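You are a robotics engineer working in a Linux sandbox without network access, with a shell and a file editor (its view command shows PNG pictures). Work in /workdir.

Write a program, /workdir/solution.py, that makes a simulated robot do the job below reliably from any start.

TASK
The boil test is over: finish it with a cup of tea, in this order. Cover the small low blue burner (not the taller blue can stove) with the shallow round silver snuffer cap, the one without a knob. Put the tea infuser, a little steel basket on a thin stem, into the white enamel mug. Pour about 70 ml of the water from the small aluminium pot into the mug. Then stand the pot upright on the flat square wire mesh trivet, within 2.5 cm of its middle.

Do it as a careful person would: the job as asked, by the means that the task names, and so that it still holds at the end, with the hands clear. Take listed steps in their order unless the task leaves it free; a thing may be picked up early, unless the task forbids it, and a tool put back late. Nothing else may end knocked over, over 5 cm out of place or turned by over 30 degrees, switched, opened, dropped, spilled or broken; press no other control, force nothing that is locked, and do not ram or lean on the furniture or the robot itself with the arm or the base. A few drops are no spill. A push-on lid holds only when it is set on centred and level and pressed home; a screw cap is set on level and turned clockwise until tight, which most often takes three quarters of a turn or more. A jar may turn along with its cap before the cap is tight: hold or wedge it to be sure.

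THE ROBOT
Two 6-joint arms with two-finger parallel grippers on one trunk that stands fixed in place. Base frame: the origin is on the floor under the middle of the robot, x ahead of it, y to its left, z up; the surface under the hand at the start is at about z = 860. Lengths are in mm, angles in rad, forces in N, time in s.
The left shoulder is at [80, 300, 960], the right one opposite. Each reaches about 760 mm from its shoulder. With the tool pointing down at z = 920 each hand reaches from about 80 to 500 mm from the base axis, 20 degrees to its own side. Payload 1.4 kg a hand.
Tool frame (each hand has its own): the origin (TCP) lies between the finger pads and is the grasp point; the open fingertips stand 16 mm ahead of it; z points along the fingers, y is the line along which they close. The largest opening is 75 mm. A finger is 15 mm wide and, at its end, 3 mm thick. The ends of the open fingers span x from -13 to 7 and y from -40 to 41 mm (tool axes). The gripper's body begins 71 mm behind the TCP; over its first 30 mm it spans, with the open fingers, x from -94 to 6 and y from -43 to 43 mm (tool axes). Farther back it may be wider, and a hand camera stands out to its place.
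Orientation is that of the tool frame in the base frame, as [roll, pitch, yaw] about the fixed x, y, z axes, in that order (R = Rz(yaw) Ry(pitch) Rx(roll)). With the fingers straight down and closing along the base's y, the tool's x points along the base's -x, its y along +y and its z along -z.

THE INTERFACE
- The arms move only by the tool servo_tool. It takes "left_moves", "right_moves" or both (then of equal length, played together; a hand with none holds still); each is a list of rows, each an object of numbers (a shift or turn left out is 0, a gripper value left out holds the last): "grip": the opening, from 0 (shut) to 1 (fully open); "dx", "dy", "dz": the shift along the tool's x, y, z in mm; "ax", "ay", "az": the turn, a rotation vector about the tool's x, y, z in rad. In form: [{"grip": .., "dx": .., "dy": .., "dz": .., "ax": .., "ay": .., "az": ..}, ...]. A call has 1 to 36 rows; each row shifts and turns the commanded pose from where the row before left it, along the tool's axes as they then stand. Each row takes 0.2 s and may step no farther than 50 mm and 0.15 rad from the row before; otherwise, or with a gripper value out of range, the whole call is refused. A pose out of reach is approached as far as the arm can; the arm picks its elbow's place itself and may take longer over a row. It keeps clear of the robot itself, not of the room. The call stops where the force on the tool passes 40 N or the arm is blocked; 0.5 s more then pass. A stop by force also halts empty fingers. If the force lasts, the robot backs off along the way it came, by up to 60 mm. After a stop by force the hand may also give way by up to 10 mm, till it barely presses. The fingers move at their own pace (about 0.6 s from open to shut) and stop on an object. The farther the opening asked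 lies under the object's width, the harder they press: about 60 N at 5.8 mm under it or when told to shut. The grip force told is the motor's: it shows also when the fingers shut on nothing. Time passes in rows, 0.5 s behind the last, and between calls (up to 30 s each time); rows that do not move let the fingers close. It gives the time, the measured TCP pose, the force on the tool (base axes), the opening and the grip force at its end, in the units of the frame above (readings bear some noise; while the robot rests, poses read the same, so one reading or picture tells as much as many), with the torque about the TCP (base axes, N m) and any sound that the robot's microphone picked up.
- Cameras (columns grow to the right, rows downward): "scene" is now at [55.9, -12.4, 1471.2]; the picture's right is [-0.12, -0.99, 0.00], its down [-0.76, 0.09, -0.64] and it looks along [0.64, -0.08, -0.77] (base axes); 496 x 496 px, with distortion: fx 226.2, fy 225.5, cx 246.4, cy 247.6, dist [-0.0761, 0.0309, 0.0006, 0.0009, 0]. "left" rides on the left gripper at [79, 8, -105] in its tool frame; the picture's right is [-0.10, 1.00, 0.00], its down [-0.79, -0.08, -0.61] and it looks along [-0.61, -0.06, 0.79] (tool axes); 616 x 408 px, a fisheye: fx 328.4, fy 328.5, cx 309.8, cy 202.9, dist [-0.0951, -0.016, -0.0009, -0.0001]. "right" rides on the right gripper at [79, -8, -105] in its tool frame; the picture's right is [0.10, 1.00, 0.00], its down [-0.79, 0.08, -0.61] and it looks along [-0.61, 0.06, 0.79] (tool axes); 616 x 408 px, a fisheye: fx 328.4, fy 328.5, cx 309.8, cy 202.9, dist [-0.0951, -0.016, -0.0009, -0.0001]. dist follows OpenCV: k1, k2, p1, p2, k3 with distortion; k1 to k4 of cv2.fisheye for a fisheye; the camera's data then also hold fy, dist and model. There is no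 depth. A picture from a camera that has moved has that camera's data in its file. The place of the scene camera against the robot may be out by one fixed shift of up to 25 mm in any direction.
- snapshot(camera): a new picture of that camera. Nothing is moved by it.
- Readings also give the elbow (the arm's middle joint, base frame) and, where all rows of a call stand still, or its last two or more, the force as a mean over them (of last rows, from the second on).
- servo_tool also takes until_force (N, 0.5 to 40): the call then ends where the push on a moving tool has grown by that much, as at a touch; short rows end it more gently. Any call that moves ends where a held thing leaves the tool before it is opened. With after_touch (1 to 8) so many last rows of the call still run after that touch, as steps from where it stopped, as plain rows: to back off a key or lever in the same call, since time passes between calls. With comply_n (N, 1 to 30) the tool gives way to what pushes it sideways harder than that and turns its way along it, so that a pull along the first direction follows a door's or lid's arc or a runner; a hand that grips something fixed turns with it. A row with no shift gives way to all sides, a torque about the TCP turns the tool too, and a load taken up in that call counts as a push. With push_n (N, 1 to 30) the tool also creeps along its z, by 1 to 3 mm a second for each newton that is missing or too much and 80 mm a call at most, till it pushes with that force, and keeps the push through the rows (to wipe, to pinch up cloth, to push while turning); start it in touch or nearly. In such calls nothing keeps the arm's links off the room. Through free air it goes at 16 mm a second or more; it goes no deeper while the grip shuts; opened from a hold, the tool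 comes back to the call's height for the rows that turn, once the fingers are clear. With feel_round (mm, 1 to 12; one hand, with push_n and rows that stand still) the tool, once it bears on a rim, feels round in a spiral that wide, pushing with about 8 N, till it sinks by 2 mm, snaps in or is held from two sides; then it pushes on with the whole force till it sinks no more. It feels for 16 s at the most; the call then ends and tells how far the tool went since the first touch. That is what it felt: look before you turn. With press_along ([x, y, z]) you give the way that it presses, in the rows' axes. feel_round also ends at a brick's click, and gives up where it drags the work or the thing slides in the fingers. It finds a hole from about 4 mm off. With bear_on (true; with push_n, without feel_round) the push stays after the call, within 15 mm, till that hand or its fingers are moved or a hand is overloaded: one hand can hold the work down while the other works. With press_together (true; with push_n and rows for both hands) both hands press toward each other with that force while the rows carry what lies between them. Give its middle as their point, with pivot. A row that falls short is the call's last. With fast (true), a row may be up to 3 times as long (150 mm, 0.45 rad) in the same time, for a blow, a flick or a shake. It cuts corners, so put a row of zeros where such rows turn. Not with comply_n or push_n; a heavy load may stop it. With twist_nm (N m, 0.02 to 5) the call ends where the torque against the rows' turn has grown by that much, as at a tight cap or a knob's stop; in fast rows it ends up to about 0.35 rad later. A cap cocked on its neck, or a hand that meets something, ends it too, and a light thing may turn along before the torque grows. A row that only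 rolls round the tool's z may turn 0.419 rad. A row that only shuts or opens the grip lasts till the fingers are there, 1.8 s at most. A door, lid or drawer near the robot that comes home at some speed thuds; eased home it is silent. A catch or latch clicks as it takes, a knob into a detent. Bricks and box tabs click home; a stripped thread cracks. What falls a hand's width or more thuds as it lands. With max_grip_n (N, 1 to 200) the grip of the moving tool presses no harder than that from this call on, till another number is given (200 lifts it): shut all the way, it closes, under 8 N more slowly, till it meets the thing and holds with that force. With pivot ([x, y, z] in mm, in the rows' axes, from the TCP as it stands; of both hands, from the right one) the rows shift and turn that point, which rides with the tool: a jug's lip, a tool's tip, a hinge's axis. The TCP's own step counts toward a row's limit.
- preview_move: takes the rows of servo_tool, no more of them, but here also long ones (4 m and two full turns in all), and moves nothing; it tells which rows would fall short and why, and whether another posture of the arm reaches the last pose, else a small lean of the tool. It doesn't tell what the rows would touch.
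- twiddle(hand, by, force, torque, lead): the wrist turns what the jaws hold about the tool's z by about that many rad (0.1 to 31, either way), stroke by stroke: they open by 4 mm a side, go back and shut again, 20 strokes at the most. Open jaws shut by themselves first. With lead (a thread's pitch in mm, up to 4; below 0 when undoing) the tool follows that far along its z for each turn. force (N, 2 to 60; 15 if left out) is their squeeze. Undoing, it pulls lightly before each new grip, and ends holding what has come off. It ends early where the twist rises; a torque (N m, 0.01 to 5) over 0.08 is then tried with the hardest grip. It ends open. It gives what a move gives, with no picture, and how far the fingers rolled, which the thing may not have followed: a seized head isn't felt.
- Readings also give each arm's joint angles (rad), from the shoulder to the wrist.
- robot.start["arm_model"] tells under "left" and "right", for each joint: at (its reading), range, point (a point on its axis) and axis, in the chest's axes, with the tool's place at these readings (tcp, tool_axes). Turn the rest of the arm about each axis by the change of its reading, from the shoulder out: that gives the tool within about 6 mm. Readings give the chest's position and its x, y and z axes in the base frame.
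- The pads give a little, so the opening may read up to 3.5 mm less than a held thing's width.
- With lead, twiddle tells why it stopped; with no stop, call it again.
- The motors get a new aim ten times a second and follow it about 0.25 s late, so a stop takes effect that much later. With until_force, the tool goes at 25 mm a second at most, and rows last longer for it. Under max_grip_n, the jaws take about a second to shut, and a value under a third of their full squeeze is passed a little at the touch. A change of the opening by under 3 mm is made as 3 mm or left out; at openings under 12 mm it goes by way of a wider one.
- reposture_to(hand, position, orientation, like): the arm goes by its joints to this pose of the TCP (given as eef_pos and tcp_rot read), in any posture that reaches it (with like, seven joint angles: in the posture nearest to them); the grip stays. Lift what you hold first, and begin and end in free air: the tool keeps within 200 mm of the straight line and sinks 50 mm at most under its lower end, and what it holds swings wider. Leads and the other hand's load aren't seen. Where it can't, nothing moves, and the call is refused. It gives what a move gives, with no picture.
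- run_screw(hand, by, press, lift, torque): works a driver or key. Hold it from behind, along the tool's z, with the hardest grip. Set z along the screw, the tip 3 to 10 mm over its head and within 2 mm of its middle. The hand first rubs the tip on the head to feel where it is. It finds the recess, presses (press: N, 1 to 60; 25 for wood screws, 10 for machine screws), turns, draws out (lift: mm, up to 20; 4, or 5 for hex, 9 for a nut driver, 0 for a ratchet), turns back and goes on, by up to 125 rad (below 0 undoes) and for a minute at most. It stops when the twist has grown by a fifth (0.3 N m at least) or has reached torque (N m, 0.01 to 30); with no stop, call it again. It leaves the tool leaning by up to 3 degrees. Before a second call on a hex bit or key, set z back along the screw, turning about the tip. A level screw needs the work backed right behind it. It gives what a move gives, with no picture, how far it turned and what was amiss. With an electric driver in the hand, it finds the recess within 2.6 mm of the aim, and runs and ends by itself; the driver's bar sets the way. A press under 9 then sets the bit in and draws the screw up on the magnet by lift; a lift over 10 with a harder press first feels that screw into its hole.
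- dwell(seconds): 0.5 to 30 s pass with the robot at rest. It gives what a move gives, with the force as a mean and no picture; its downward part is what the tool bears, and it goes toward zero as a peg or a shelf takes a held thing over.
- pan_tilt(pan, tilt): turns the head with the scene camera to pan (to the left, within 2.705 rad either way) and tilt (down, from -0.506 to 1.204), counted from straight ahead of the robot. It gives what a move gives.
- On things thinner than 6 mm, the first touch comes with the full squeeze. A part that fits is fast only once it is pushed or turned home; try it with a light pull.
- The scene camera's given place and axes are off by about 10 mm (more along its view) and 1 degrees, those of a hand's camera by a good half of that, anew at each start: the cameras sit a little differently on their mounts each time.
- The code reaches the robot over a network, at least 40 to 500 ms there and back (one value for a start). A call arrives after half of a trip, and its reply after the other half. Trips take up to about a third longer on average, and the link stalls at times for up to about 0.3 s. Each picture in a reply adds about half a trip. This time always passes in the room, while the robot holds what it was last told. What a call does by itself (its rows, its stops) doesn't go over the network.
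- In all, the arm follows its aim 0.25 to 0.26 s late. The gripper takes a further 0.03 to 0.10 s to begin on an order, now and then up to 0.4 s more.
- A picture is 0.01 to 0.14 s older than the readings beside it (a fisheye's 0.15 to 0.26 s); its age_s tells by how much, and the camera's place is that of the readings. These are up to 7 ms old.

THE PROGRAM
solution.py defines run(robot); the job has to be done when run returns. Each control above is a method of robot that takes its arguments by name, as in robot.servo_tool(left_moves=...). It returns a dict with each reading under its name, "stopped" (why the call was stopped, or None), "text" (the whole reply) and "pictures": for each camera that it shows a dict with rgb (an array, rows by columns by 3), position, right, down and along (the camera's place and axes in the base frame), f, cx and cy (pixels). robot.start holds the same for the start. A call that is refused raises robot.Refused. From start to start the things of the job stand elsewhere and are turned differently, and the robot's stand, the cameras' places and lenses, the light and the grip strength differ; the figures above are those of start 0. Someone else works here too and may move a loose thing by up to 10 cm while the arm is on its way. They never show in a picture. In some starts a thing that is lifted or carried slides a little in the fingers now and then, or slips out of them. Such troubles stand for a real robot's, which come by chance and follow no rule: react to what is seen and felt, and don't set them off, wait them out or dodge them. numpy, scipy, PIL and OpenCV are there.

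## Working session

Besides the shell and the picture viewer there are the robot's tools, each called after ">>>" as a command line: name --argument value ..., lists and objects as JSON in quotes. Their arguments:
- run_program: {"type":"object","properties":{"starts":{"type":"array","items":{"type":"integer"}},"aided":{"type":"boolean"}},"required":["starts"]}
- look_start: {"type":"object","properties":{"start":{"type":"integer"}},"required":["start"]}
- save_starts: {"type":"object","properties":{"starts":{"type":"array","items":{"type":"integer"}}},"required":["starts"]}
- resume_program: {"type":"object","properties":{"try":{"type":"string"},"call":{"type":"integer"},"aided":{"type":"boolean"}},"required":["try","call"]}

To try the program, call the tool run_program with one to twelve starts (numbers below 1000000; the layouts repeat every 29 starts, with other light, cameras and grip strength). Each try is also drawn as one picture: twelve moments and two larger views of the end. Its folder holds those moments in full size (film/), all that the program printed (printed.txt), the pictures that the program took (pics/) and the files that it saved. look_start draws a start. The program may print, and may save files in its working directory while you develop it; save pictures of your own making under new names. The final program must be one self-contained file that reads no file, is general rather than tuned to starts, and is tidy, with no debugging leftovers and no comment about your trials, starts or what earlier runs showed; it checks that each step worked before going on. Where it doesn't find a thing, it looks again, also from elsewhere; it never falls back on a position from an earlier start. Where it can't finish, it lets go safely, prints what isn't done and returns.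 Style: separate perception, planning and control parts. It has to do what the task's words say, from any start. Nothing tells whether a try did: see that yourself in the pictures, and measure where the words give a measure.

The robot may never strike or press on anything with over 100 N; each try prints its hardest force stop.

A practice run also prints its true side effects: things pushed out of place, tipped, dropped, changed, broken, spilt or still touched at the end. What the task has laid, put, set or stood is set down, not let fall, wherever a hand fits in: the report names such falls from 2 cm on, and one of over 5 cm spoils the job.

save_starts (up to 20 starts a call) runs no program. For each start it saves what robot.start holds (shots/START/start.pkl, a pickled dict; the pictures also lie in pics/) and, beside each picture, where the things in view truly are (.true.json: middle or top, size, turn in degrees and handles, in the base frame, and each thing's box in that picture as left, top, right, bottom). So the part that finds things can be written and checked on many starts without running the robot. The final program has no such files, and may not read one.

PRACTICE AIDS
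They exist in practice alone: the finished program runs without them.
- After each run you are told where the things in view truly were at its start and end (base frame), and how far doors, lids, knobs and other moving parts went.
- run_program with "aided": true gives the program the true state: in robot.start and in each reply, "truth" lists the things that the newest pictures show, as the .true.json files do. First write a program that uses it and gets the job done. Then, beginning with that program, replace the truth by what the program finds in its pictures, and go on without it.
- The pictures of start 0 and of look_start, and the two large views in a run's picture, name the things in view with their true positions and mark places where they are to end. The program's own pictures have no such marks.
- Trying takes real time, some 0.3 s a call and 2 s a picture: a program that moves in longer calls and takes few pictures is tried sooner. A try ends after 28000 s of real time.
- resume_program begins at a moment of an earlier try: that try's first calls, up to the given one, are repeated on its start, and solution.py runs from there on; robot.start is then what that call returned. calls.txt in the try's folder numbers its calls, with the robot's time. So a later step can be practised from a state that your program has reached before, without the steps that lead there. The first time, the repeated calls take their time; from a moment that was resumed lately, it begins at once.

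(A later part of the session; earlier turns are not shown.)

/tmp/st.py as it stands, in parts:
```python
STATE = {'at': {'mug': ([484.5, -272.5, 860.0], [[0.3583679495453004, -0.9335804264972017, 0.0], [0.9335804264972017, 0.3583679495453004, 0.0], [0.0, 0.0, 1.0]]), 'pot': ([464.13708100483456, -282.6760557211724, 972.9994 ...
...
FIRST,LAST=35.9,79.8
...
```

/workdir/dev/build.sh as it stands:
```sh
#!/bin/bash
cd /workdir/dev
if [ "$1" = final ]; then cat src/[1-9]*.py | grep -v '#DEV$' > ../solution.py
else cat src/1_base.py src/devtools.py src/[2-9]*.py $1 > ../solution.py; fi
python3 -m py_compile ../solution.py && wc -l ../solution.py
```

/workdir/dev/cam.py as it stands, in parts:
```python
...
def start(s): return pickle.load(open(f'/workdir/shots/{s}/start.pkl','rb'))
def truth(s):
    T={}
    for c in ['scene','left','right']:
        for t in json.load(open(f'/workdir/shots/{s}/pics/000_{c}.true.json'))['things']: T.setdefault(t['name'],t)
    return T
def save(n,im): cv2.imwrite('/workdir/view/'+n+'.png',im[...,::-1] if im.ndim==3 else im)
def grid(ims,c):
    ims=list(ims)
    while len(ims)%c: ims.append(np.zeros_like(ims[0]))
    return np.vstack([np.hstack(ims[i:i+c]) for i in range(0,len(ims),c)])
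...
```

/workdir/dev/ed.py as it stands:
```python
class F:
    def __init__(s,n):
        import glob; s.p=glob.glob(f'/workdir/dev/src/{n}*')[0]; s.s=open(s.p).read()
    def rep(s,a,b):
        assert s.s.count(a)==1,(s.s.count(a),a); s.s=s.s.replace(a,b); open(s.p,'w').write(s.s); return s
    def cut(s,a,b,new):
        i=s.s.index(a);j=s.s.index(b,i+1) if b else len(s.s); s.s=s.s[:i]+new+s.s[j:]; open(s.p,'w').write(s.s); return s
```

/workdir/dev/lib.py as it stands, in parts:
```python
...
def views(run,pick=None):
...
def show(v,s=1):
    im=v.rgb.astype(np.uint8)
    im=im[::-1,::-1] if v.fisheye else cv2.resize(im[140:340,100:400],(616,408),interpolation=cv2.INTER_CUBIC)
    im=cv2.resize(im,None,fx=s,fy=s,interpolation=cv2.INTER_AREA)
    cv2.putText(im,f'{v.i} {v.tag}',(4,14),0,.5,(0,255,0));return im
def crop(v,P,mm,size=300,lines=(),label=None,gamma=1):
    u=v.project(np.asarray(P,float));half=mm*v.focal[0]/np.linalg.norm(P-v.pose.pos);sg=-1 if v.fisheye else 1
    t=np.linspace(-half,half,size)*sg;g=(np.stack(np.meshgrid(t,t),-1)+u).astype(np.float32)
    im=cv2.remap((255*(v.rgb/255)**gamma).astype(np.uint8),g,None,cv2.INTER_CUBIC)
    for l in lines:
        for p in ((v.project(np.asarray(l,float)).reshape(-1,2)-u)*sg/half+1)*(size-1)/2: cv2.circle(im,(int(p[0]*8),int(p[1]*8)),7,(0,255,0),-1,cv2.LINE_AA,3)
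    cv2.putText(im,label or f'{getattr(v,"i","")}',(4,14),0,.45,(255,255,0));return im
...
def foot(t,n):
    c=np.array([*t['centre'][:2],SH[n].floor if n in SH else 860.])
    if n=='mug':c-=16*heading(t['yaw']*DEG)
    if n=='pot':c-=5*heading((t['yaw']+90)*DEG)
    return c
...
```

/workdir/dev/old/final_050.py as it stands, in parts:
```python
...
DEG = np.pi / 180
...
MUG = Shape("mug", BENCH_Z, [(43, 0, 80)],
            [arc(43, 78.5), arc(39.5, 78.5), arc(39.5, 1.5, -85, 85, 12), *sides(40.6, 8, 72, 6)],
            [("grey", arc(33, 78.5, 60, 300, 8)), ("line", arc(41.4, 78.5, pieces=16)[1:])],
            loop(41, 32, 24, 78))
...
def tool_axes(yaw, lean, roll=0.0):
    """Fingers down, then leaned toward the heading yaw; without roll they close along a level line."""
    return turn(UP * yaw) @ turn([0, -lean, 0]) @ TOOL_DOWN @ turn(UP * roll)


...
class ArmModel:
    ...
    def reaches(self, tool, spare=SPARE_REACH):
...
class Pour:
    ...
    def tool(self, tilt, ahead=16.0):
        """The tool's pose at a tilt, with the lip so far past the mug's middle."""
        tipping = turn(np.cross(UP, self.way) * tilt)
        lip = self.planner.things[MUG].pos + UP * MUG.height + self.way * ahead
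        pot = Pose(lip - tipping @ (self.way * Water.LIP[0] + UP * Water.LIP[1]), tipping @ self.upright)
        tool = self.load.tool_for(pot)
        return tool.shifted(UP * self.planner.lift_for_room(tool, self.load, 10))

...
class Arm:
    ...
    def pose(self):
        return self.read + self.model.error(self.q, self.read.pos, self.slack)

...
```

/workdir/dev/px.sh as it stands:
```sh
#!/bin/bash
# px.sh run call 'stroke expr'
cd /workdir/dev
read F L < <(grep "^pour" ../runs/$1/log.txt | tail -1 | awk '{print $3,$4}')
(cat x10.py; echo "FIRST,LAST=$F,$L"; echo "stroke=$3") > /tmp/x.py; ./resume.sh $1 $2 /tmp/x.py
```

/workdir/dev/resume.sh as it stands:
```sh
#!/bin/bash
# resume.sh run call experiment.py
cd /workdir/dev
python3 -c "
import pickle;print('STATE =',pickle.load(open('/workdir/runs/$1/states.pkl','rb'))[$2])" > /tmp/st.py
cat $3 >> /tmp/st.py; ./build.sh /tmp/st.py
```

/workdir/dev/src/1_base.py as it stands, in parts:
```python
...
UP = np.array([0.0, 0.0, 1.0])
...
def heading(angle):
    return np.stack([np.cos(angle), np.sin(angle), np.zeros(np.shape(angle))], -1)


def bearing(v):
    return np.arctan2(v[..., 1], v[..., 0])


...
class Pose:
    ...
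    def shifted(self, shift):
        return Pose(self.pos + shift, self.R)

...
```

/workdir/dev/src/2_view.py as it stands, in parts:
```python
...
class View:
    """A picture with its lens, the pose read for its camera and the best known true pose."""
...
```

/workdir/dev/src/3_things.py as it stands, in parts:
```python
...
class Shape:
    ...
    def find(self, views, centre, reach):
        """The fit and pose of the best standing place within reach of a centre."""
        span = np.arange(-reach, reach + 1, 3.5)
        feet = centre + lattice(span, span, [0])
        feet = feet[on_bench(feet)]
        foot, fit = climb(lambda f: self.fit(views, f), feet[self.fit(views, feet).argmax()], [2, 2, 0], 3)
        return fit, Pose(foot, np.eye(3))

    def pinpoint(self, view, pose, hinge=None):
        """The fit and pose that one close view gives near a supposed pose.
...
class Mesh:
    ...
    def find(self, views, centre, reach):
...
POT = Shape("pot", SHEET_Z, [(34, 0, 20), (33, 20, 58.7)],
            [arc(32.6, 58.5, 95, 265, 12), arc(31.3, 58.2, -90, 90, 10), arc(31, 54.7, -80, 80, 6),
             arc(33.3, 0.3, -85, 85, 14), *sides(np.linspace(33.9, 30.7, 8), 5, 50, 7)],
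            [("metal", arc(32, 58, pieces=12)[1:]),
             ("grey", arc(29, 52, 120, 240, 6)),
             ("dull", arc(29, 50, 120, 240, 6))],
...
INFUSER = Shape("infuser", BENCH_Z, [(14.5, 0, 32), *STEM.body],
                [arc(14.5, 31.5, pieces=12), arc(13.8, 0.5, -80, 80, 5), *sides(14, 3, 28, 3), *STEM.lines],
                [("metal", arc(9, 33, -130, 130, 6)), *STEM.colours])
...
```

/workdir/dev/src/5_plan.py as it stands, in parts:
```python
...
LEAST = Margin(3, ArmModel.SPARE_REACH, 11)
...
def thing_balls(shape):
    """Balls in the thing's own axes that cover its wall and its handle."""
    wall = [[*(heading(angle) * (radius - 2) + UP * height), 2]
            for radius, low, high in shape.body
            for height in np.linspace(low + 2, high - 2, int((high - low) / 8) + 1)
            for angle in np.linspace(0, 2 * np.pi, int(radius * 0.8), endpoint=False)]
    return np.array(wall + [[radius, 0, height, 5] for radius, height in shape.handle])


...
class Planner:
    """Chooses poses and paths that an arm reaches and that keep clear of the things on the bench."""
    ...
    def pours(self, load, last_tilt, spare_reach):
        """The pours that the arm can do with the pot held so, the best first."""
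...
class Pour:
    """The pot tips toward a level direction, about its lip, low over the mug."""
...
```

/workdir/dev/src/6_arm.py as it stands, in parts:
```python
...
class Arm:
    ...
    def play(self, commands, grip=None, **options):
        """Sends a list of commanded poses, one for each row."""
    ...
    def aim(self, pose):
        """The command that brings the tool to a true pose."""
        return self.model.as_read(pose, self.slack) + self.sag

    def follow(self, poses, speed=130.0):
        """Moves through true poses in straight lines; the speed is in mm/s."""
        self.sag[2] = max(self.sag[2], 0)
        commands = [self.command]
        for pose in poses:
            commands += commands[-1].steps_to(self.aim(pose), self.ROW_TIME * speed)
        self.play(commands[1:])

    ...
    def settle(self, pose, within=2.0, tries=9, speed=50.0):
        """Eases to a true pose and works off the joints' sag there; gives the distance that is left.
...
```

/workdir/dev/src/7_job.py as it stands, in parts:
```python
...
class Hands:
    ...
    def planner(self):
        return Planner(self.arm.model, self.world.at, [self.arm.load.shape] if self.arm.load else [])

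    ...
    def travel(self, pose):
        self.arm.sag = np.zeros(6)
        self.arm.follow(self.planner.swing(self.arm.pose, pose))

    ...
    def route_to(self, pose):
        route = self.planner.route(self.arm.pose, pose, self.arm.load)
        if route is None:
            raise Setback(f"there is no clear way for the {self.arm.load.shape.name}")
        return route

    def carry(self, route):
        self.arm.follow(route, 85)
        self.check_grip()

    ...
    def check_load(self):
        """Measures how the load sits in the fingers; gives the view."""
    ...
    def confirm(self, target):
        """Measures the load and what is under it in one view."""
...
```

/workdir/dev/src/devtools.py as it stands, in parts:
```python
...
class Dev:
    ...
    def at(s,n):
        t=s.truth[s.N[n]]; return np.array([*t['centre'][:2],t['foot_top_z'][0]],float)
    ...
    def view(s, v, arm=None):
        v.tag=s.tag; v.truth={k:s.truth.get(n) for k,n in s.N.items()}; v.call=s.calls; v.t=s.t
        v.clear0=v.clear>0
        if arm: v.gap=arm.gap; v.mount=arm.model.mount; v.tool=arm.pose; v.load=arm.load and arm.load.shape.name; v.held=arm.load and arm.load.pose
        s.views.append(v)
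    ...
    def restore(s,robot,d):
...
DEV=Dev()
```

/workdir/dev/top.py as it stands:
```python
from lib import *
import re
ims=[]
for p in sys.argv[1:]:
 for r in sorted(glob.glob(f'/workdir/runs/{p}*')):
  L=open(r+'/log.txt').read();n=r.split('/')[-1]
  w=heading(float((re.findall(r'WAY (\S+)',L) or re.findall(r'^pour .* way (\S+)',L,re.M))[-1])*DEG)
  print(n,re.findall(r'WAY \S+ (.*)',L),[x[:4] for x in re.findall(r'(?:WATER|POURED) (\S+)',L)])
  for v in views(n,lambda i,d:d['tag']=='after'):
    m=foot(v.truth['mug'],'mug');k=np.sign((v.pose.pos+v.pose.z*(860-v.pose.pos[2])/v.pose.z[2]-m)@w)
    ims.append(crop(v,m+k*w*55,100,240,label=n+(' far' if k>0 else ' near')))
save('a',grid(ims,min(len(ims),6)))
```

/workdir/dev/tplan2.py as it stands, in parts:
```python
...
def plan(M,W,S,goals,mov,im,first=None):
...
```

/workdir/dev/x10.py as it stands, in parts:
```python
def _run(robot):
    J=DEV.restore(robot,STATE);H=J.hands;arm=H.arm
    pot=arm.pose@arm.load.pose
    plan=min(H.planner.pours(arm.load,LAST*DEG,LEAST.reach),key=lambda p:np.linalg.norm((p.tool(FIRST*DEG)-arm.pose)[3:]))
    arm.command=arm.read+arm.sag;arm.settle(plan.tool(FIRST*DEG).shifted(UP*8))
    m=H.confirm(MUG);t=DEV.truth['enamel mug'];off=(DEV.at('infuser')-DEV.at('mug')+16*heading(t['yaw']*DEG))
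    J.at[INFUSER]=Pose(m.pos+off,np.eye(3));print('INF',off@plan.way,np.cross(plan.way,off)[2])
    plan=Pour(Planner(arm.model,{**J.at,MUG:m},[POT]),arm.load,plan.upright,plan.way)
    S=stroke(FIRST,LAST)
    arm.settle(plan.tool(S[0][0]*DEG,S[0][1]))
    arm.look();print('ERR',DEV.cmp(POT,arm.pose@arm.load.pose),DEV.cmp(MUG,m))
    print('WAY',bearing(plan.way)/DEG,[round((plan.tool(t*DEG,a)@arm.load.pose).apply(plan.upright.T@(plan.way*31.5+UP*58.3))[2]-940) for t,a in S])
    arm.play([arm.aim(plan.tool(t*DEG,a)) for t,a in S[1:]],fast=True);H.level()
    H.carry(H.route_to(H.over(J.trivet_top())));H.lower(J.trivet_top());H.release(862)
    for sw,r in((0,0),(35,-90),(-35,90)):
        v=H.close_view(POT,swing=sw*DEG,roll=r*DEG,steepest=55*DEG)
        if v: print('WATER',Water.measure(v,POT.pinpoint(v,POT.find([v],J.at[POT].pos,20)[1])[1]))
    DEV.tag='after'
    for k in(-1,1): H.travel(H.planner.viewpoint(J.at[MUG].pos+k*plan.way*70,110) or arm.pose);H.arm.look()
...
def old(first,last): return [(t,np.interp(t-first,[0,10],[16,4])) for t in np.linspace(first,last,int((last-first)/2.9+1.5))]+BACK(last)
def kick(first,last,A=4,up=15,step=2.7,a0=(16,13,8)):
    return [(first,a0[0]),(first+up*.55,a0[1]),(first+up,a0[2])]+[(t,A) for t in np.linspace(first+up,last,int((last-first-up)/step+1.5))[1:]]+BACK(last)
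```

```bash
cd /workdir/dev; cat > w8.py <<'E'
from lib import *
V=views('057_start79',lambda i,d:i in(24,25,32,33,34,35,36))
for v in V: print(v.i,v.call,v.tool.pos.round(),*[(v.truth[k]['centre'],v.truth[k]['tilt']) for k in('infuser','pot')],'lens',v.pose.pos.round())
save('a',grid([show(v,.6) for v in V[3:]],4))
for side,Q,q,t,l,c,lag,pos in pickle.load(open('../runs/057_start79/lag.pkl','rb')):
    if c in(173,174,175,181,184,185,192,195,196,197,200,203,204,205): print(c,len(Q),(Q[-1]/DEG).round(),((Q[-1]-q)/DEG).round(1),lag.round(),pos.round())
E
python3 w8.py; sed -n 884,905p old/final_050.py; sed -n 950,977p old/final_050.py; grep -c "sag -16" ../runs/0[3-5]*/log.txt | grep -v ":0"
```

```text
24 137 [ 448. -260. 1000.] ([466.0, -267.0, 916.0], 0) ([713.0, -103.0, 891.0], 0) lens [ 341. -279. 1091.]
25 140 [ 649. -116.  970.] ([466.0, -267.0, 916.0], 0) ([713.0, -103.0, 891.0], 0) lens [ 520. -166. 1003.]
32 178 [ 486. -129.  969.] ([466.0, -267.0, 916.0], 0) ([483.0, -124.0, 956.0], 0) lens [ 350. -165.  970.]
33 190 [ 466. -282. 1011.] ([465.0, -268.0, 916.0], 1) ([464.0, -274.0, 998.0], 3) lens [ 334. -329. 1020.]
34 202 [ 477. -285. 1010.] ([481.0, -267.0, 916.0], 26) ([474.0, -276.0, 996.0], 4) lens [ 345. -332. 1021.]
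35 211 [ 473. -290. 1024.] ([456.0, -268.0, 916.0], 0) ([467.0, -288.0, 1010.0], 37) lens [ 354. -315. 1094.]
36 216 [ 478. -271. 1054.] ([456.0, -268.0, 916.0], 0) ([475.0, -264.0, 1038.0], 3) lens [ 344. -314. 1061.]
173 28 [ 26.   3. 120.  -2. 101.  12.] [-0.6 -1.1 -0.7 -1.1 -0.6 -0.7] [ 7. -1. 18.] [ 474. -119.  970.]
174 6 [ 26.   3. 120.  -2. 101.  11.] [-0.6 -0.7 -0.8 -1.1 -0.6 -0.8] [ 7. -0. 14.] [ 474. -119.  973.]
175 6 [ 26.   2. 119.  -2. 101.  11.] [-0.6 -0.9 -0.4 -1.8 -0.7 -0.5] [ 7. -0. 15.] [ 476. -122.  980.]
181 8 [ -3. -10. 128.   4.  73.  -8.] [-0.3  1.6  0.8  4.4  0.3 -0.8] [-12.  -3. -31.] [ 469. -278. 1030.]
184 6 [ -3.  -9. 123.  16.  75.  -8.] [-0.2  2.4  0.9  5.5  0.7 -0.9] [-18.  -3. -38.] [ 458. -279. 1027.]
185 6 [ -3.  -8. 122.  18.  75.  -9.] [-0.3  2.2  1.1  5.5  0.6 -0.8] [-19.  -4. -38.] [ 460. -279. 1026.]
192 6 [ -3.  -5. 114.  24.  75.  -9.] [-0.1  1.1  0.8  4.2  0.8 -0.2] [-15.  -2. -24.] [ 466. -283. 1029.]
195 6 [ -3.  -5. 118.  21.  75.  -9.] [-0.3  1.6  1.1  6.6  0.3 -0.4] [-23.  -2. -37.] [ 472. -282. 1025.]
196 6 [ -3.  -5. 117.  21.  75.  -9.] [-0.2  1.9  0.9  6.6  0.1 -0.6] [-23.  -1. -37.] [ 472. -283. 1025.]
197 6 [ -3.  -5. 117.  21.  75.  -9.] [-0.4  2.   0.6  6.9  0.  -0.6] [-22.  -2. -36.] [ 471. -282. 1025.]
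200 6 [ -3.  -5. 117.  21.  75.  -9.] [-0.3  1.6  1.3  5.9  0.2 -0.5] [-22.  -2. -36.] [ 471. -283. 1024.]
203 9 [ -3.  -5. 114.  25.  75.  -9.] [-0.2  0.7  1.5  3.4  0.4 -0.1] [-15.  -1. -24.] [ 464. -283. 1028.]
204 20 [  9.  13.  81.  61. 102. -18.] [ 0.1  0.4 -1.   0.1  0.9 -0.4] [ 3. -2.  3.] [ 448. -285. 1028.]
205 6 [  9.  13.  81.  61. 102. -18.] [-0.   0.3 -0.6 -0.2  0.8 -0.5] [ 3. -2.  2.] [ 448. -283. 1029.]
class Kinematics:
    """One arm: a turret, three parallel joints and a two-joint wrist."""

    JOINTS = [0, 1, 3, 4, 5, 6]
    LINK_WEIGHTS = np.array([0, 14, 10, 4.5, 4, 7])
    # Joint offsets, sag per N m, backlash, turn of the camera's mount, shift of the arm's foot.
    ERROR_SPREADS = np.r_[DEG * np.r_[0.6, 0.7, 0.7, 3, 1.8, 2.8, 0.05, 0.08, 0.35, 0.2, [0.08] * 6, [0.4] * 3],
                          3, 3, 3]

    def __init__(self, model, chest):
        self.at, self.range, self.axis = (np.array(model[k])[self.JOINTS] for k in ("at", "range", "axis"))
        self.point = p = np.array(model["point"])[self.JOINTS] + chest
        self.tool = Pose(np.array(model["tcp"]) + chest, turn(turn_vector(np.transpose(model["tool_axes"]))))
        wrist = p[4] + self.axis[4] * np.dot(p[5] - p[4], self.axis[4])
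        self.wrist = self.tool.inverse().apply(wrist)
        self.base = np.array([p[0][0], p[0][1], p[1][2]])
        links = np.diff([self.base, *p[1:4], wrist], axis=0)
        self.offset, self.upper, self.fore, self.link = np.linalg.norm(links, axis=1)
        self.kink = self.at[2] - np.arccos(unit(p[2] - p[1]) @ unit(p[3] - p[2]))
        self.sign = np.sign(self.axis[0][2])
        self.trimmed = 0.85 * self.jacobian(self.at, self.tool.pos) * np.repeat([1, 0], 3)[:, None]

class ArmModel:
    """An arm's kinematics together with what the bench map knows of its errors."""

    SPARE_REACH = 8.0

    def __init__(self, side, kinematics, bench):
        self.side, self.kin, self.bench = side, kinematics, bench
        self.mount = None

    def error(self, q, point, slack=0.0):
        return self.bench.error(self.side, self.kin.error_basis(q, slack, point))

    def as_read(self, tool, slack=0.0):
        """What the arm reads when its tool truly has this pose."""
        read = tool
        for _ in range(2):
            read = tool + -self.error(self.kin.inverse(read)[0], read.pos, slack)
        return read

    def reaches(self, tool, spare=SPARE_REACH):
        def leeway(pose):
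            q, left = self.kin.inverse(pose)
            low, high = self.kin.range.T
            return min(left - spare, 150 * np.minimum(q - low, high - q).min() - min(spare, 7))

        rough = leeway(tool)
        return (rough if abs(rough) > 40 else leeway(self.as_read(tool))) > 0

../runs/031_start1/log.txt:1
../runs/034_start20/log.txt:1
../runs/037_start24/log.txt:1
../runs/044_start25/log.txt:1
../runs/047_start48/log.txt:3
../runs/047_start50/log.txt:1
../runs/057_start79/log.txt:2
```

View /workdir/view/a.png

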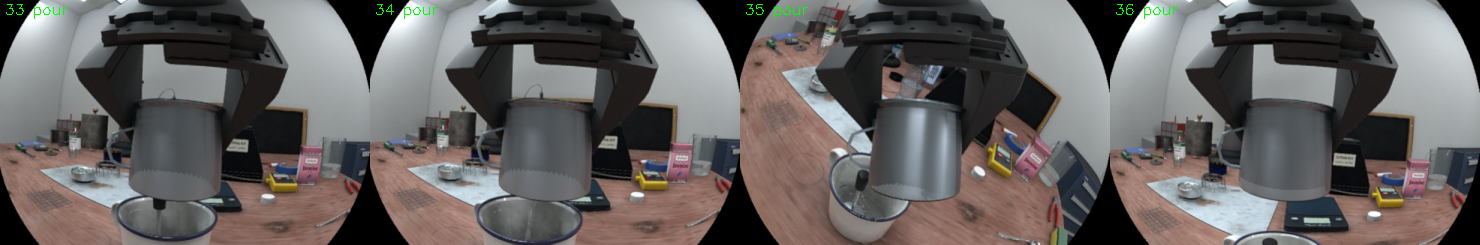

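```bash
cd /workdir/dev; python3 - <<'E'
from ed import F
F(5).rep('''    """Balls in the thing's own axes that cover its wall and its handle."""
    wall = [[*(heading(angle) * (radius - 2) + UP * height), 2]
            for radius, low, high in shape.body
            for height in np.linspace(low + 2, high - 2, int((high - low) / 8) + 1)
            for angle in np.linspace(0, 2 * np.pi, int(radius * 0.8), endpoint=False)]
    return np.array(wall + [[radius, 0, height, 5] for radius, height in shape.handle])
''','''    """Balls in the thing's own axes that cover its wall, its underside and its handle."""
    wall = [(radius - 2, height) for radius, low, high in shape.body
            for height in np.linspace(low + 2, high - 2, int((high - low) / 8) + 1)]
    underside = [(radius, 2) for radius in np.arange(4, shape.radius - 6, 9)]
    rings = [[*(heading(angle) * radius + UP * height), 2]
             for radius, height in wall + underside
             for angle in np.linspace(0, 2 * np.pi, int((radius + 2) * 0.8), endpoint=False)]
    return np.array(rings + [[radius, 0, height, 5] for radius, height in shape.handle])
''')
s=open('x10.py').read()
s=s.replace("    arm.command=arm.read+arm.sag;arm.settle(plan.tool(FIRST*DEG).shifted(UP*8))\n","").replace("J.at[INFUSER]=Pose(m.pos+off,np.eye(3));print('INF',off@plan.way,np.cross(plan.way,off)[2])","o2=J.at[INFUSER].pos-m.pos;print('INF',off@plan.way,np.cross(plan.way,off)[2],o2@plan.way,np.cross(plan.way,o2)[2])")
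s=s.replace("POT.pinpoint(v,POT.find([v],J.at[POT].pos,20)[1])[1]","POT.pinpoint(v,Pose(POT.find([v],J.at[POT].pos,20)[1].pos,J.at[POT].R))[1]")
s=s.replace("up=15,step=2.7","up=16,step=2.9")
open('x10.py','w').write(s)
E
grep -n "underside" src/5_plan.py | head -2; sed -n 209,213p ../runs/057_start79/calls.txt | tr '\n' ';'; ./px.sh 057_start79 210 kick
```

```text
52:    """Balls in the thing's own axes that cover its wall, its underside and its handle."""
55:    underside = [(radius, 2) for radius in np.arange(4, shape.radius - 6, 9)]
209 408.7 s servo_tool;210 409.5 s servo_tool;211 409.6 s snapshot;212 412.6 s servo_tool;213 418.0 s servo_tool;2066 ../solution.py
```

>>> resume_program --try "057_start79" --call 210 --aided true

```text
start 79: the program ran to its end; ended at 481 s after 36 calls; force stops 0; side effects: none; picture: runs/061_start79/film.png
truly, at the start (base frame, mm): silver snuffer cap middle [608.0, 112.0, 871.0], turned -24.0 degrees; small blue burner middle [647.0, 26.0, 873.0], turned 22.0 degrees; steel tea infuser middle [441.0, 216.0, 912.0], turned 26.0 degrees; enamel mug middle [480.0, -254.0, 900.0], turned 77.0 degrees; aluminium pot middle [713.0, -103.0, 891.0], turned 1.0 degrees; mesh trivet top top [495.0, -20.0, 862.0], turned -90.0 degrees; lighter trigger middle [617.0, 440.0, 881.0], slid to -0.0 (shut 0.0, open 3.0); green long lighter middle [619.0, 413.0, 870.0], turned -86.0 degrees; square mesh trivet middle [495.0, -20.0, 861.0], turned -90.0 degrees; stopwatch start button middle [717.0, 442.0, 878.0], slid to -0.0 (shut 0.0, open 2.0); aluminium pot lid middle [745.0, 355.0, 870.0], turned -90.0 degrees; stopwatch reset button middle [722.0, 465.0, 878.0], slid to -0.0 (shut 0.0, open 2.0);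 scale power button middle [669.0, -232.0, 876.0], slid to -0.0 (shut 0.0, open 2.0); grey stopwatch middle [735.0, 450.0, 868.0], turned -102.0 degrees; scale tare button middle [693.0, -315.0, 876.0], slid to -0.0 (shut 0.0, open 2.0); small measuring cup middle [795.0, 255.0, 880.0], turned -70.0 degrees
truly, at the end (base frame, mm): silver snuffer cap middle [646.0, 26.0, 879.0], turned -29.0 degrees; small blue burner middle [647.0, 26.0, 873.0], turned 22.0 degrees; steel tea infuser middle [456.0, -268.0, 916.0], turned -23.0 degrees; enamel mug middle [480.0, -254.0, 900.0], turned 77.0 degrees; aluminium pot middle [492.0, -16.0, 891.0], turned 31.0 degrees; mesh trivet top top [495.0, -20.0, 862.0], turned -90.0 degrees; square mesh trivet middle [495.0, -20.0, 861.0], turned -90.0 degrees; scale power button middle [669.0, -232.0, 876.0], slid to -0.0 (shut 0.0, open 2.0); black digital scale middle [736.0, -257.0, 869.0], turned -74.0 degrees; aluminium heat sheet middle [694.0, -21.0, 861.0], turned -90.0 degrees; lighter trigger middle [617.0, 440.0, 881.0], slid to -0.0 (shut 0.0, open 3.0); green long lighter middle [619.0, 413.0, 870.0], turned -86.0 degrees; white bottle cap middle [740.0, -395.0, 867.0], turned -90.0 degrees; small mesh pot stand middle [739.0, 18.0, 880.0], turned -62.0 degrees; teaspoon middle [605.0, -550.0, 867.0], turned -87.0 degrees; thermometer probe middle [856.0, -128.0, 981.0], turned -90.0 degrees
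truly, parts that move: lighter trigger slides from 0 (shut) to 3 (open) mm: -0 at the start, -0 to -0 on the way, -0 at the end; stopwatch start button slides from 0 (shut) to 2 (open) mm: -0 at the start, -0 to -0 on the way, -0 at the end; stopwatch reset button slides from 0 (shut) to 2 (open) mm: -0 at the start, -0 to -0 on the way, -0 at the end; scale power button slides from 0 (shut) to 2 (open) mm: -0 at the start, -0 to -0 on the way, -0 at the end; scale tare button slides from 0 (shut) to 2 (open) mm: -0 at the start, -0 to -0 on the way, -0 at the end
```

```bash
cd /workdir/dev; grep "INF\|ERR" ../runs/061*/log.txt; python3 top.py 061 && echo ok
```

```text
INF -9.559205275696257 18.092578471219277 2.20468780485317 -1.2065931810167267
ERR vs truth [ 2.9 -0.9  7.2] tilt 37.4/37 vs truth [-1.1 -2.6  4. ] tilt 0.0/0
061_start79 ['[75, 60, 51, 49, 47, 45, 44, 44, 43, 43, 42, 42, 41, 46, 63, 82, 87, 87, 87, 87, 87, 87]'] ['16.2', '17.9', '14.5']
ok
```

View /workdir/view/a.png

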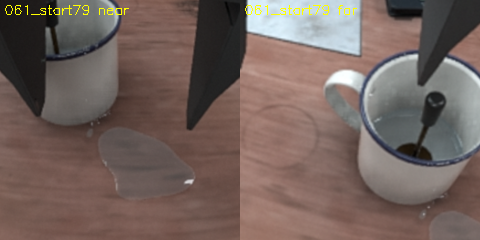

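```bash
cd /workdir/dev; sed -n 879,882p old/final_050.py; sed -n 1454,1467p old/final_050.py; sed -n 1503,1516p old/final_050.py; cat > w9.py <<'E'
from lib import *
S=pickle.load(open('../runs/057_start79/states.pkl','rb'))[210]
class R: start=pickle.load(open(sorted(glob.glob('/workdir/shots/*/start.pkl'))[0],'rb'))
J=DEV.restore(R,S);a=J.hands.arms['left'];m=J.at[MUG].pos;print(m,a.command.pos)
for yaw in(-32,-40,-48):
  for d in(190,220):
    R_=tool_axes(yaw*DEG,50*DEG);t=Pose(m+UP*125-heading(yaw*DEG)*d-R_@a.model.mount.pos,R_);print(yaw,d,a.model.reaches(t),t.pos.round(),(t@a.model.mount).z)
E
python3 w9.py
```

```text
def tool_axes(yaw, lean, roll=0.0):
    """Fingers down, then leaned toward the heading yaw; without roll they close along a level line."""
    return turn(UP * yaw) @ turn([0, -lean, 0]) @ TOOL_DOWN @ turn(UP * roll)

    def picture(self):
        self.play([self.command])
        return View(self.side, self.robot.snapshot(camera=self.side)["pictures"][self.side])

    def look(self):
        """A view with the fingers masked and the pose that the arm's model gives."""
        view = self.picture()
        view.pose = view.read = self.read @ self.model.mount
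        hand = [PALM_OUTLINE, *finger_outlines(self.gap)]
        view = view.without(*(view.project(self.read.apply(outline)) for outline in hand))
        view.error_basis = self.kin.error_basis(self.q, self.slack, view.read.pos)
        self.model.bench.expect(view)
        return self.model.bench.balance(view)

    def travel(self, pose):
        self.arm.sag = np.zeros(6)
        self.arm.follow(self.planner.swing(self.arm.pose, pose))

    def go(self, station):
        x, y, z, lean, swing, roll = station
        sign = self.arm.sign
        self.travel(self.arm.model.easy_pose([x, y * sign, z], lean * DEG, swing * sign * DEG, roll * sign * DEG))

    def use(self, side):
        if side != self.arm.side:
            self.go(self.PARK)
            self.arm = self.arms[side]

[ 484.5 -272.5  860. ] [ 302.48  431.33 1059.5 ]
-32 190 False [ 435. -248.  977.] [ 0.82 -0.58 -0.04]
-32 220 False [ 410. -232.  977.] [ 0.82 -0.58 -0.04]
-40 190 False [ 439. -242.  977.] [ 0.73 -0.69 -0.04]
-40 220 True [ 416. -222.  977.] [ 0.73 -0.69 -0.04]
-48 190 False [ 444. -236.  977.] [ 0.62 -0.78 -0.04]
-48 220 True [ 424. -213.  977.] [ 0.62 -0.78 -0.04]
```

```bash
cd /workdir/dev; cat > x11.py <<'E'
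def _run(robot):
    J=DEV.restore(robot,STATE);H=J.hands;arm=H.arm;a=H.arms['left']
    plan=min(H.planner.pours(arm.load,80*DEG,LEAST.reach),key=lambda p:np.linalg.norm((p.tool(36*DEG)-arm.pose)[3:]))
    m=H.confirm(MUG)
    plan=Pour(Planner(arm.model,{**J.at,MUG:m},[POT]),arm.load,plan.upright,plan.way)
    arm.settle(plan.tool(36*DEG,16))
    R_=tool_axes(-30*DEG,42*DEG);t=Pose(m.pos+UP*135-heading(-32*DEG)*262-R_@a.model.mount.pos,R_);print(a.model.reaches(t))
    H.arm=a;H.travel(t.shifted(-50*heading(-32*DEG)));a.settle(t,tries=2);H.arm=arm
    DEV.tag='watch'
    def watch(n):
        for k in range(n):
            r=robot.snapshot(camera='left');v=View('left',r['pictures']['left']);v.pose=a.pose@a.model.mount;DEV.view(v);print(r['t'],r['pictures']['left'].get('age_s'))
    go=lambda S:arm.play([arm.aim(plan.tool(t*DEG,x)) for t,x in S],fast=True)
    watch(1)
    go([(45,13),(52,8),(55,4)]);watch(7)
    go([(64,4),(70,4),(73,4)]);watch(8)
E
./resume.sh 057_start79 210 x11.py
```

```text
2058 ../solution.py
```

>>> resume_program --try "057_start79" --call 210 --aided true

```text
start 79: the program ran to its end; ended at 425 s after 7 calls; force stops 0; side effects: pot tipped; spilled 5 ml or g; pot is still touched; something was spilt; picture: runs/062_start79/film.png
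truly, at the start (base frame, mm): silver snuffer cap middle [608.0, 112.0, 871.0], turned -24.0 degrees; small blue burner middle [647.0, 26.0, 873.0], turned 22.0 degrees; steel tea infuser middle [441.0, 216.0, 912.0], turned 26.0 degrees; enamel mug middle [480.0, -254.0, 900.0], turned 77.0 degrees; aluminium pot middle [713.0, -103.0, 891.0], turned 1.0 degrees; mesh trivet top top [495.0, -20.0, 862.0], turned -90.0 degrees; lighter trigger middle [617.0, 440.0, 881.0], slid to -0.0 (shut 0.0, open 3.0); green long lighter middle [619.0, 413.0, 870.0], turned -86.0 degrees; square mesh trivet middle [495.0, -20.0, 861.0], turned -90.0 degrees; stopwatch start button middle [717.0, 442.0, 878.0], slid to -0.0 (shut 0.0, open 2.0); aluminium pot lid middle [745.0, 355.0, 870.0], turned -90.0 degrees; stopwatch reset button middle [722.0, 465.0, 878.0], slid to -0.0 (shut 0.0, open 2.0); scale power button middle [669.0, -232.0, 876.0], slid to -0.0 (shut 0.0, open 2.0); grey stopwatch middle [735.0, 450.0, 868.0], turned -102.0 degrees; scale tare button middle [693.0, -315.0, 876.0], slid to -0.0 (shut 0.0, open 2.0); small measuring cup middle [795.0, 255.0, 880.0], turned -70.0 degrees
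truly, at the end (base frame, mm): silver snuffer cap middle [646.0, 26.0, 879.0], turned -29.0 degrees; small blue burner middle [647.0, 26.0, 873.0], turned 22.0 degrees; steel tea infuser middle [456.0, -268.0, 916.0], turned -23.0 degrees; enamel mug middle [480.0, -254.0, 900.0], turned 77.0 degrees; aluminium pot middle [457.0, -288.0, 1002.0], turned 7.0 degrees; mesh trivet top top [495.0, -20.0, 862.0], turned -90.0 degrees; square mesh trivet middle [495.0, -20.0, 861.0], turned -90.0 degrees; black digital scale middle [736.0, -257.0, 869.0], turned -74.0 degrees; white bottle cap middle [740.0, -395.0, 867.0], turned -90.0 degrees; teaspoon middle [605.0, -550.0, 867.0], turned -87.0 degrees; aluminium heat sheet middle [694.0, -21.0, 861.0], turned -90.0 degrees; dark weighing dish middle [853.0, -231.0, 875.0], turned -90.0 degrees; thermometer probe middle [856.0, -128.0, 981.0], turned -90.0 degrees; clear water bottle middle [852.0, -121.0, 958.0], turned -90.0 degrees; small mesh pot stand middle [739.0, 18.0, 880.0], turned -62.0 degrees; braided probe lead middle [863.0, -138.0, 937.0]
truly, parts that move: lighter trigger slides from 0 (shut) to 3 (open) mm: -0 at the start, -0 to -0 on the way, -0 at the end; stopwatch start button slides from 0 (shut) to 2 (open) mm: -0 at the start, -0 to -0 on the way, -0 at the end; stopwatch reset button slides from 0 (shut) to 2 (open) mm: -0 at the start, -0 to -0 on the way, -0 at the end; scale power button slides from 0 (shut) to 2 (open) mm: -0 at the start, -0 to -0 on the way, -0 at the end; scale tare button slides from 0 (shut) to 2 (open) mm: -0 at the start, -0 to -0 on the way, -0 at the end
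CRASH Traceback (most recent call last):
  File "solution.py", line 175, in run
    try: main(s.wrap(robot))
         ~~~~^^^^^^^^^^^^^^^
  File "solution.py", line 2056, in _run
    watch(1)
    ~~~~~^^^
  File "solution.py", line 2054, in watch
    r=robot.snapshot(camera='left');v=View('left',r['pictures']['left']);v.pose=a.pose@a.model.mount;DEV.view(v);print(r['t'],r['pictures']['left'].get('age_s'))
                                                                                                                       ~^^^^^
KeyError: 't'
```

```bash
cd /workdir/dev; tail -18 ../runs/062*/log.txt | tr '\n' ';'; cat > w10.py <<'E'
from lib import *
V=views(sys.argv[1]+'*',lambda i,d:d['tag']=='watch')
m=foot(V[0].truth['mug'],'mug')+UP*85-heading(58*DEG)*18
save('a',grid([crop(v,m,80,280,label=f"{v.t} tilt {v.truth['pot']['tilt']}") for v in V[1:]],5))
E
python3 w10.py 062 && echo ok
```

```text
  v0 load 0.53 gap 62.2 [-0.8 -0.1 -0.4  0.   0. ] vs truth [ 2.4 -1.3  6.5] tilt 37.2/37;  confirm 0.66 [-9.27  0.13  4.34] vs truth [-1.2 -2.8  4.3] tilt 0.0/0;   settle [-0.1 -0.4  0.4] 2.7 sag 8.0;False;   settle 5.2 [ 0.2  0.7 -0.5] 0.3 sag 4.2;Traceback (most recent call last):;  File "solution.py", line 175, in run;    try: main(s.wrap(robot));         ~~~~^^^^^^^^^^^^^^^;  File "solution.py", line 2056, in _run;    watch(1);    ~~~~~^^^;  File "solution.py", line 2054, in watch;    r=robot.snapshot(camera='left');v=View('left',r['pictures']['left']);v.pose=a.pose@a.model.mount;DEV.view(v);print(r['t'],r['pictures']['left'].get('age_s'));                                                                                                                       ~^^^^^;KeyError: 't';USE 256 MB 2 s cpu 425 s 7 calls;Traceback (most recent call last):
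  File "/workdir/dev/w10.py", line 4, in <module>
    save('a',grid([crop(v,m,80,280,label=f"{v.t} tilt {v.truth['pot']['tilt']}") for v in V[1:]],5))
             ~~~~^^^^^^^^^^^^^^^^^^^^^^^^^^^^^^^^^^^^^^^^^^^^^^^^^^^^^^^^^^^^^^^^^^^^^^^^^^^^^^^^^^
  File "/workdir/dev/cam.py", line 31, in grid
    return np.vstack([np.hstack(ims[i:i+c]) for i in range(0,len(ims),c)])
           ~~~~~~~~~^^^^^^^^^^^^^^^^^^^^^^^^^^^^^^^^^^^^^^^^^^^^^^^^^^^^^^
    return _nx.concatenate(arrs, 0, dtype=dtype, casting=casting)
           ~~~~~~~~~~~~~~~^^^^^^^^^^^^^^^^^^^^^^^^^^^^^^^^^^^^^^^
ValueError: need at least one array to concatenate
```

```bash
cd /workdir/dev; ls ../runs/062*/film ../runs/062*/pics | tr '\n' ' '; cat > w11.py <<'E'
from lib import *
V=views('062*');ims=[show(v,.8) for v in V]
V=views('057_start79',lambda i,d:i in(34,35));ims+=[show(v,.8) for v in V]
for f in sorted(glob.glob('../runs/062*/film/*'))[-2:]:
    im=cv2.resize(cv2.imread(f)[130:280,250:476,::-1],ims[0].shape[1::-1],interpolation=cv2.INTER_CUBIC);cv2.putText(im,f[-11:],(4,14),0,.5,(0,255,0));ims.append(im)
save('a',grid(ims,3))
E
python3 w11.py && echo ok
```

```text
../runs/062_start79/film: 00_409s.png 01_409s.png 02_409s.png 03_409s.png 04_409s.png 05_409s.png 06_425s.png 07_425s.png 08_425s.png 09_425s.png 10_425s.png 11_425s.png  ../runs/062_start79/pics: 252_right.json 252_right.png 257_left.json 257_left.png ok
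```

View /workdir/view/a.png

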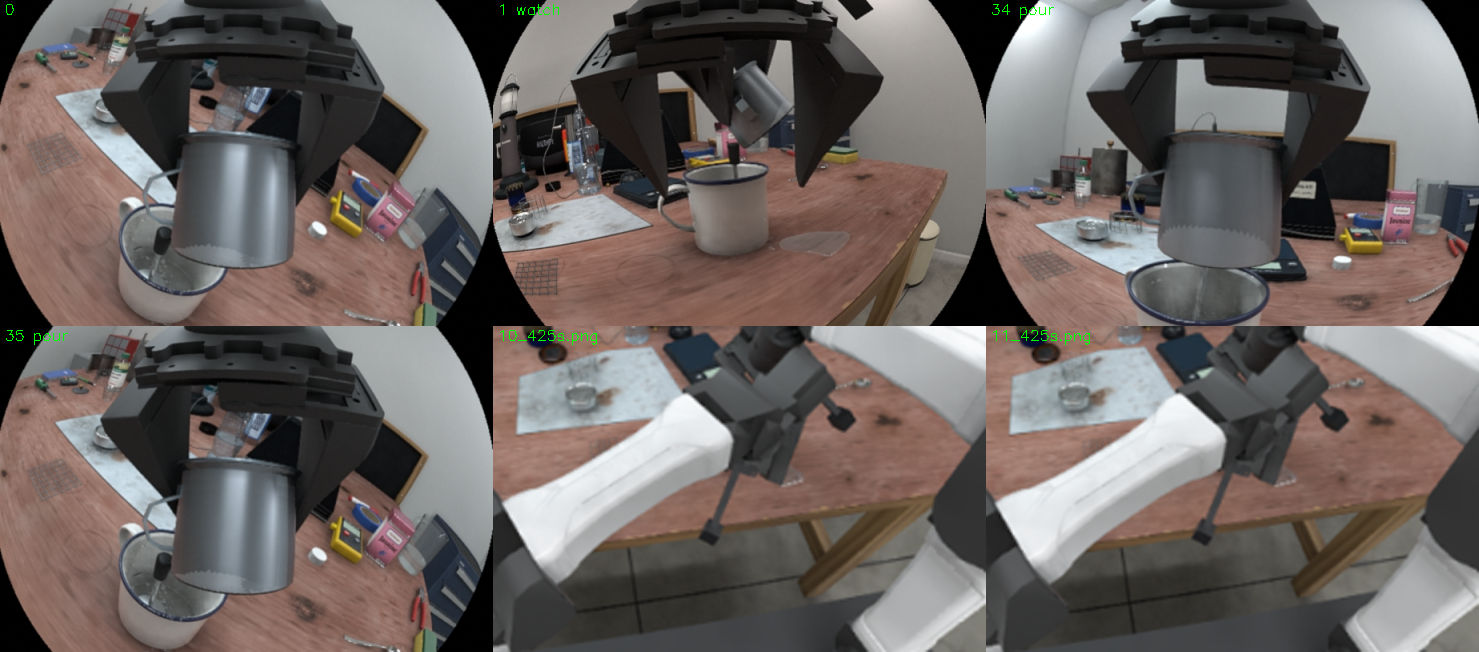

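```bash
cd /workdir/dev; cat > x11.py <<'E'
def _run(robot):
    J=DEV.restore(robot,STATE);H=J.hands;arm=H.arm;a=H.arms['left']
    H.check_load()
    plan=next(H.planner.pours(arm.load,80*DEG,18));print('WAY',bearing(plan.way)/DEG)
    H.carry(H.route_to(plan.tool(0)))
    arm.follow([plan.tool(t*DEG) for t in(7,14,20)],60);arm.settle(plan.tool(20*DEG))
    def conf():
        try: return H.confirm(MUG)
        except Setback as e: print(e)
    m=conf() or J.at[MUG]
    R_=tool_axes(-38*DEG,42*DEG);t=Pose(m.pos+UP*135-heading(-36*DEG)*255-R_@a.model.mount.pos,R_)
    H.arm=a;H.travel(t.shifted(-50*heading(-32*DEG)));a.settle(t,tries=2);H.arm=arm
    def watch(n):
        DEV.tag='watch'
        for k in range(n):
            r=robot.snapshot(camera='left');v=View('left',r['pictures']['left']);v.pose=a.pose@a.model.mount;DEV.view(v)
        DEV.tag='own'
    for t in(26,30,33,36):
        arm.settle(plan.tool(t*DEG));watch(1);m=conf() or m
    plan=Pour(Planner(arm.model,{**J.at,MUG:m,INFUSER:J.at[INFUSER].shifted(m.pos-J.at[MUG].pos)},[POT]),arm.load,plan.upright,plan.way)
    arm.settle(plan.tool(30*DEG));watch(1)
    go=lambda S:arm.play([arm.aim(plan.tool(t*DEG,x)) for t,x in S],fast=True)
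    go([(39,16),(47,10),(51,4)]);watch(5)
    go([(62,4),(69,4),(72,4)]);watch(5)
    go([(60,9),(47,26),(35,44),(27,38)])
E
./resume.sh 057_start79 177 x11.py; sed -i 's/V\[1:\]/V/' w10.py
```

```text
2067 ../solution.py
```

>>> resume_program --try "057_start79" --call 177 --aided true

```text
start 79: the program ran to its end; ended at 394 s after 29 calls; force stops 0; side effects: pot is still touched; picture: runs/063_start79/film.png
truly, at the start (base frame, mm): silver snuffer cap middle [608.0, 112.0, 871.0], turned -24.0 degrees; small blue burner middle [647.0, 26.0, 873.0], turned 22.0 degrees; steel tea infuser middle [441.0, 216.0, 912.0], turned 26.0 degrees; enamel mug middle [480.0, -254.0, 900.0], turned 77.0 degrees; aluminium pot middle [713.0, -103.0, 891.0], turned 1.0 degrees; mesh trivet top top [495.0, -20.0, 862.0], turned -90.0 degrees; lighter trigger middle [617.0, 440.0, 881.0], slid to -0.0 (shut 0.0, open 3.0); green long lighter middle [619.0, 413.0, 870.0], turned -86.0 degrees; square mesh trivet middle [495.0, -20.0, 861.0], turned -90.0 degrees; stopwatch start button middle [717.0, 442.0, 878.0], slid to -0.0 (shut 0.0, open 2.0); aluminium pot lid middle [745.0, 355.0, 870.0], turned -90.0 degrees; stopwatch reset button middle [722.0, 465.0, 878.0], slid to -0.0 (shut 0.0, open 2.0); scale power button middle [669.0, -232.0, 876.0], slid to -0.0 (shut 0.0, open 2.0); grey stopwatch middle [735.0, 450.0, 868.0], turned -102.0 degrees; scale tare button middle [693.0, -315.0, 876.0], slid to -0.0 (shut 0.0, open 2.0); small measuring cup middle [795.0, 255.0, 880.0], turned -70.0 degrees
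truly, at the end (base frame, mm): silver snuffer cap middle [646.0, 26.0, 879.0], turned -29.0 degrees; small blue burner middle [647.0, 26.0, 873.0], turned 22.0 degrees; steel tea infuser middle [466.0, -267.0, 916.0], turned -23.0 degrees; enamel mug middle [480.0, -254.0, 900.0], turned 77.0 degrees; aluminium pot middle [457.0, -285.0, 1013.0], turned 8.0 degrees; mesh trivet top top [495.0, -20.0, 862.0], turned -90.0 degrees; square mesh trivet middle [495.0, -20.0, 861.0], turned -90.0 degrees; scale power button middle [669.0, -232.0, 876.0], slid to -0.0 (shut 0.0, open 2.0); black digital scale middle [736.0, -257.0, 869.0], turned -74.0 degrees; white bottle cap middle [740.0, -395.0, 867.0], turned -90.0 degrees; teaspoon middle [605.0, -550.0, 867.0], turned -87.0 degrees; aluminium heat sheet middle [694.0, -21.0, 861.0], turned -90.0 degrees; dark weighing dish middle [853.0, -231.0, 875.0], turned -90.0 degrees; thermometer probe middle [856.0, -128.0, 981.0], turned -90.0 degrees; clear water bottle middle [852.0, -121.0, 958.0], turned -90.0 degrees; braided probe lead middle [863.0, -138.0, 937.0]
truly, parts that move: lighter trigger slides from 0 (shut) to 3 (open) mm: -0 at the start, -0 to -0 on the way, -0 at the end; stopwatch start button slides from 0 (shut) to 2 (open) mm: -0 at the start, -0 to -0 on the way, -0 at the end; stopwatch reset button slides from 0 (shut) to 2 (open) mm: -0 at the start, -0 to -0 on the way, -0 at the end; scale power button slides from 0 (shut) to 2 (open) mm: -0 at the start, -0 to -0 on the way, -0 at the end; scale tare button slides from 0 (shut) to 2 (open) mm: -0 at the start, -0 to -0 on the way, -0 at the end
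CRASH 
    try: main(s.wrap(robot))
         ~~~~^^^^^^^^^^^^^^^
  File "solution.py", line 2061, in _run
    arm.settle(plan.tool(t*DEG));watch(1);m=conf() or m
    ~~~~~~~~~~^^^^^^^^^^^^^^^^^^
  File "solution.py", line 1519, in settle
    self.play([*self.command.steps_to(goal, self.ROW_TIME * speed), *map(goal.shifted, self.JIGGLE)])
    ~~~~~~~~~^^^^^^^^^^^^^^^^^^^^^^^^^^^^^^^^^^^^^^^^^^^^^^^^^^^^^^^^^^^^^^^^^^^^^^^^^^^^^^^^^^^^^^^^
  File "solution.py", line 1487, in play
    raise Setback(f"the {self.side} arm stopped: {self.stopped}")
<run_path>.Setback: the right arm stopped: it fell short
```

```bash
cd /workdir/dev; grep -v settle ../runs/063*/log.txt | cut -c1-130; python3 w10.py 063 && echo ok
```

```text
  v0 load 0.46 gap 62.2 [ 0.6 -0.2 -1.   0.   0. ] vs truth [ 2.5 -1.7  4.6] tilt 0.2/0
WAY 58.26440457295696
  v1 load 0.49 gap 62.2 [-0.7  0.5  0.9  0.   0. ] vs truth [ 2.9 -1.3  7.3] tilt 19.8/20
  confirm 0.58 [ 1.35 -3.1   4.15] vs truth [-0.6 -2.5  4.2] tilt 0.0/0
  v3 load 0.57 gap 62.2 [ 0.  -0.1  0.   0.   0. ] vs truth [ 2.5 -1.   6.4] tilt 26.0/26
  confirm 0.54 [ 1.38 -2.41  2.8 ] vs truth [-0.5 -1.8  2.8] tilt 0.0/0
  v5 load 0.53 gap 62.2 [-0.2  0.   0.3  0.   0. ] vs truth [ 2.4 -1.2  6.1] tilt 29.9/30
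  confirm 0.52 [ 2.17 -2.65  1.84] vs truth [ 0.3 -2.1  1.8] tilt 0.0/0
  v7 load 0.54 gap 62.2 [0. 0. 0. 0. 0.] vs truth [ 3.1 -0.8  5.8] tilt 32.6/32
  confirm 0.56 [ 2.22 -2.52  1.89] vs truth [ 0.3 -1.9  1.9] tilt 0.0/0
  STOP 29 right [ 462.9 -286.4 1026.5] t: 394.3
left_eef_pos: [366.4, -216.5, 976.0]
left_tcp_rot: [-3.066, 0.747, 2.566]
left_force: [-0.8, 0.7, -0.5]
left_moment: [-0.01, 0.01, 0.03]
left_finger_gap: 74.8
left_grip_force: 0.0
left_joint angles: [1.082, 0.932, 0.0, 0.614, 0.887, 1.838, 0.379]
left_elbow: [169.2, 94.8, 1118.1]
right_eef_pos: [461.4, -280.2, 1033.4]
right_tcp_rot: [-2.702, 0.55, -2.6]
right_force: [-5.3, -1.8, -4.2]
rig
Traceback (most recent call last):
  File "solution.py", line 175, in run
    try: main(s.wrap(robot))
         ~~~~^^^^^^^^^^^^^^^
  File "solution.py", line 2061, in _run
    self.play([*self.command.steps_to(goal, self.ROW_TIME * speed), *map(goal.shifted, self.JIGGLE)])
    ~~~~~~~~~^^^^^^^^^^^^^^^^^^^^^^^^^^^^^^^^^^^^^^^^^^^^^^^^^^^^^^^^^^^^^^^^^^^^^^^^^^^^^^^^^^^^^^^^
  File "solution.py", line 1487, in play
    raise Setback(f"the {self.side} arm stopped: {self.stopped}")
<run_path>.Setback: the right arm stopped: it fell short
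USE 348 MB 7 s cpu 394 s 29 calls
ok
```

```bash
cd /workdir/dev; cat > w12.py <<'E'
from lib import *
V=views('063*');m=foot(V[1].truth['mug'],'mug')+UP*85-heading(58*DEG)*10
W=[v for v in V if v.camera=='left'];O=[v for v in V if v.camera=='right'][1:]
save('a',grid([crop(v,m,70,300,label=f"{v.t} tilt {v.truth['pot']['tilt']}") for v in O+W],4))
E
python3 w12.py
```

```text
(no output)
```

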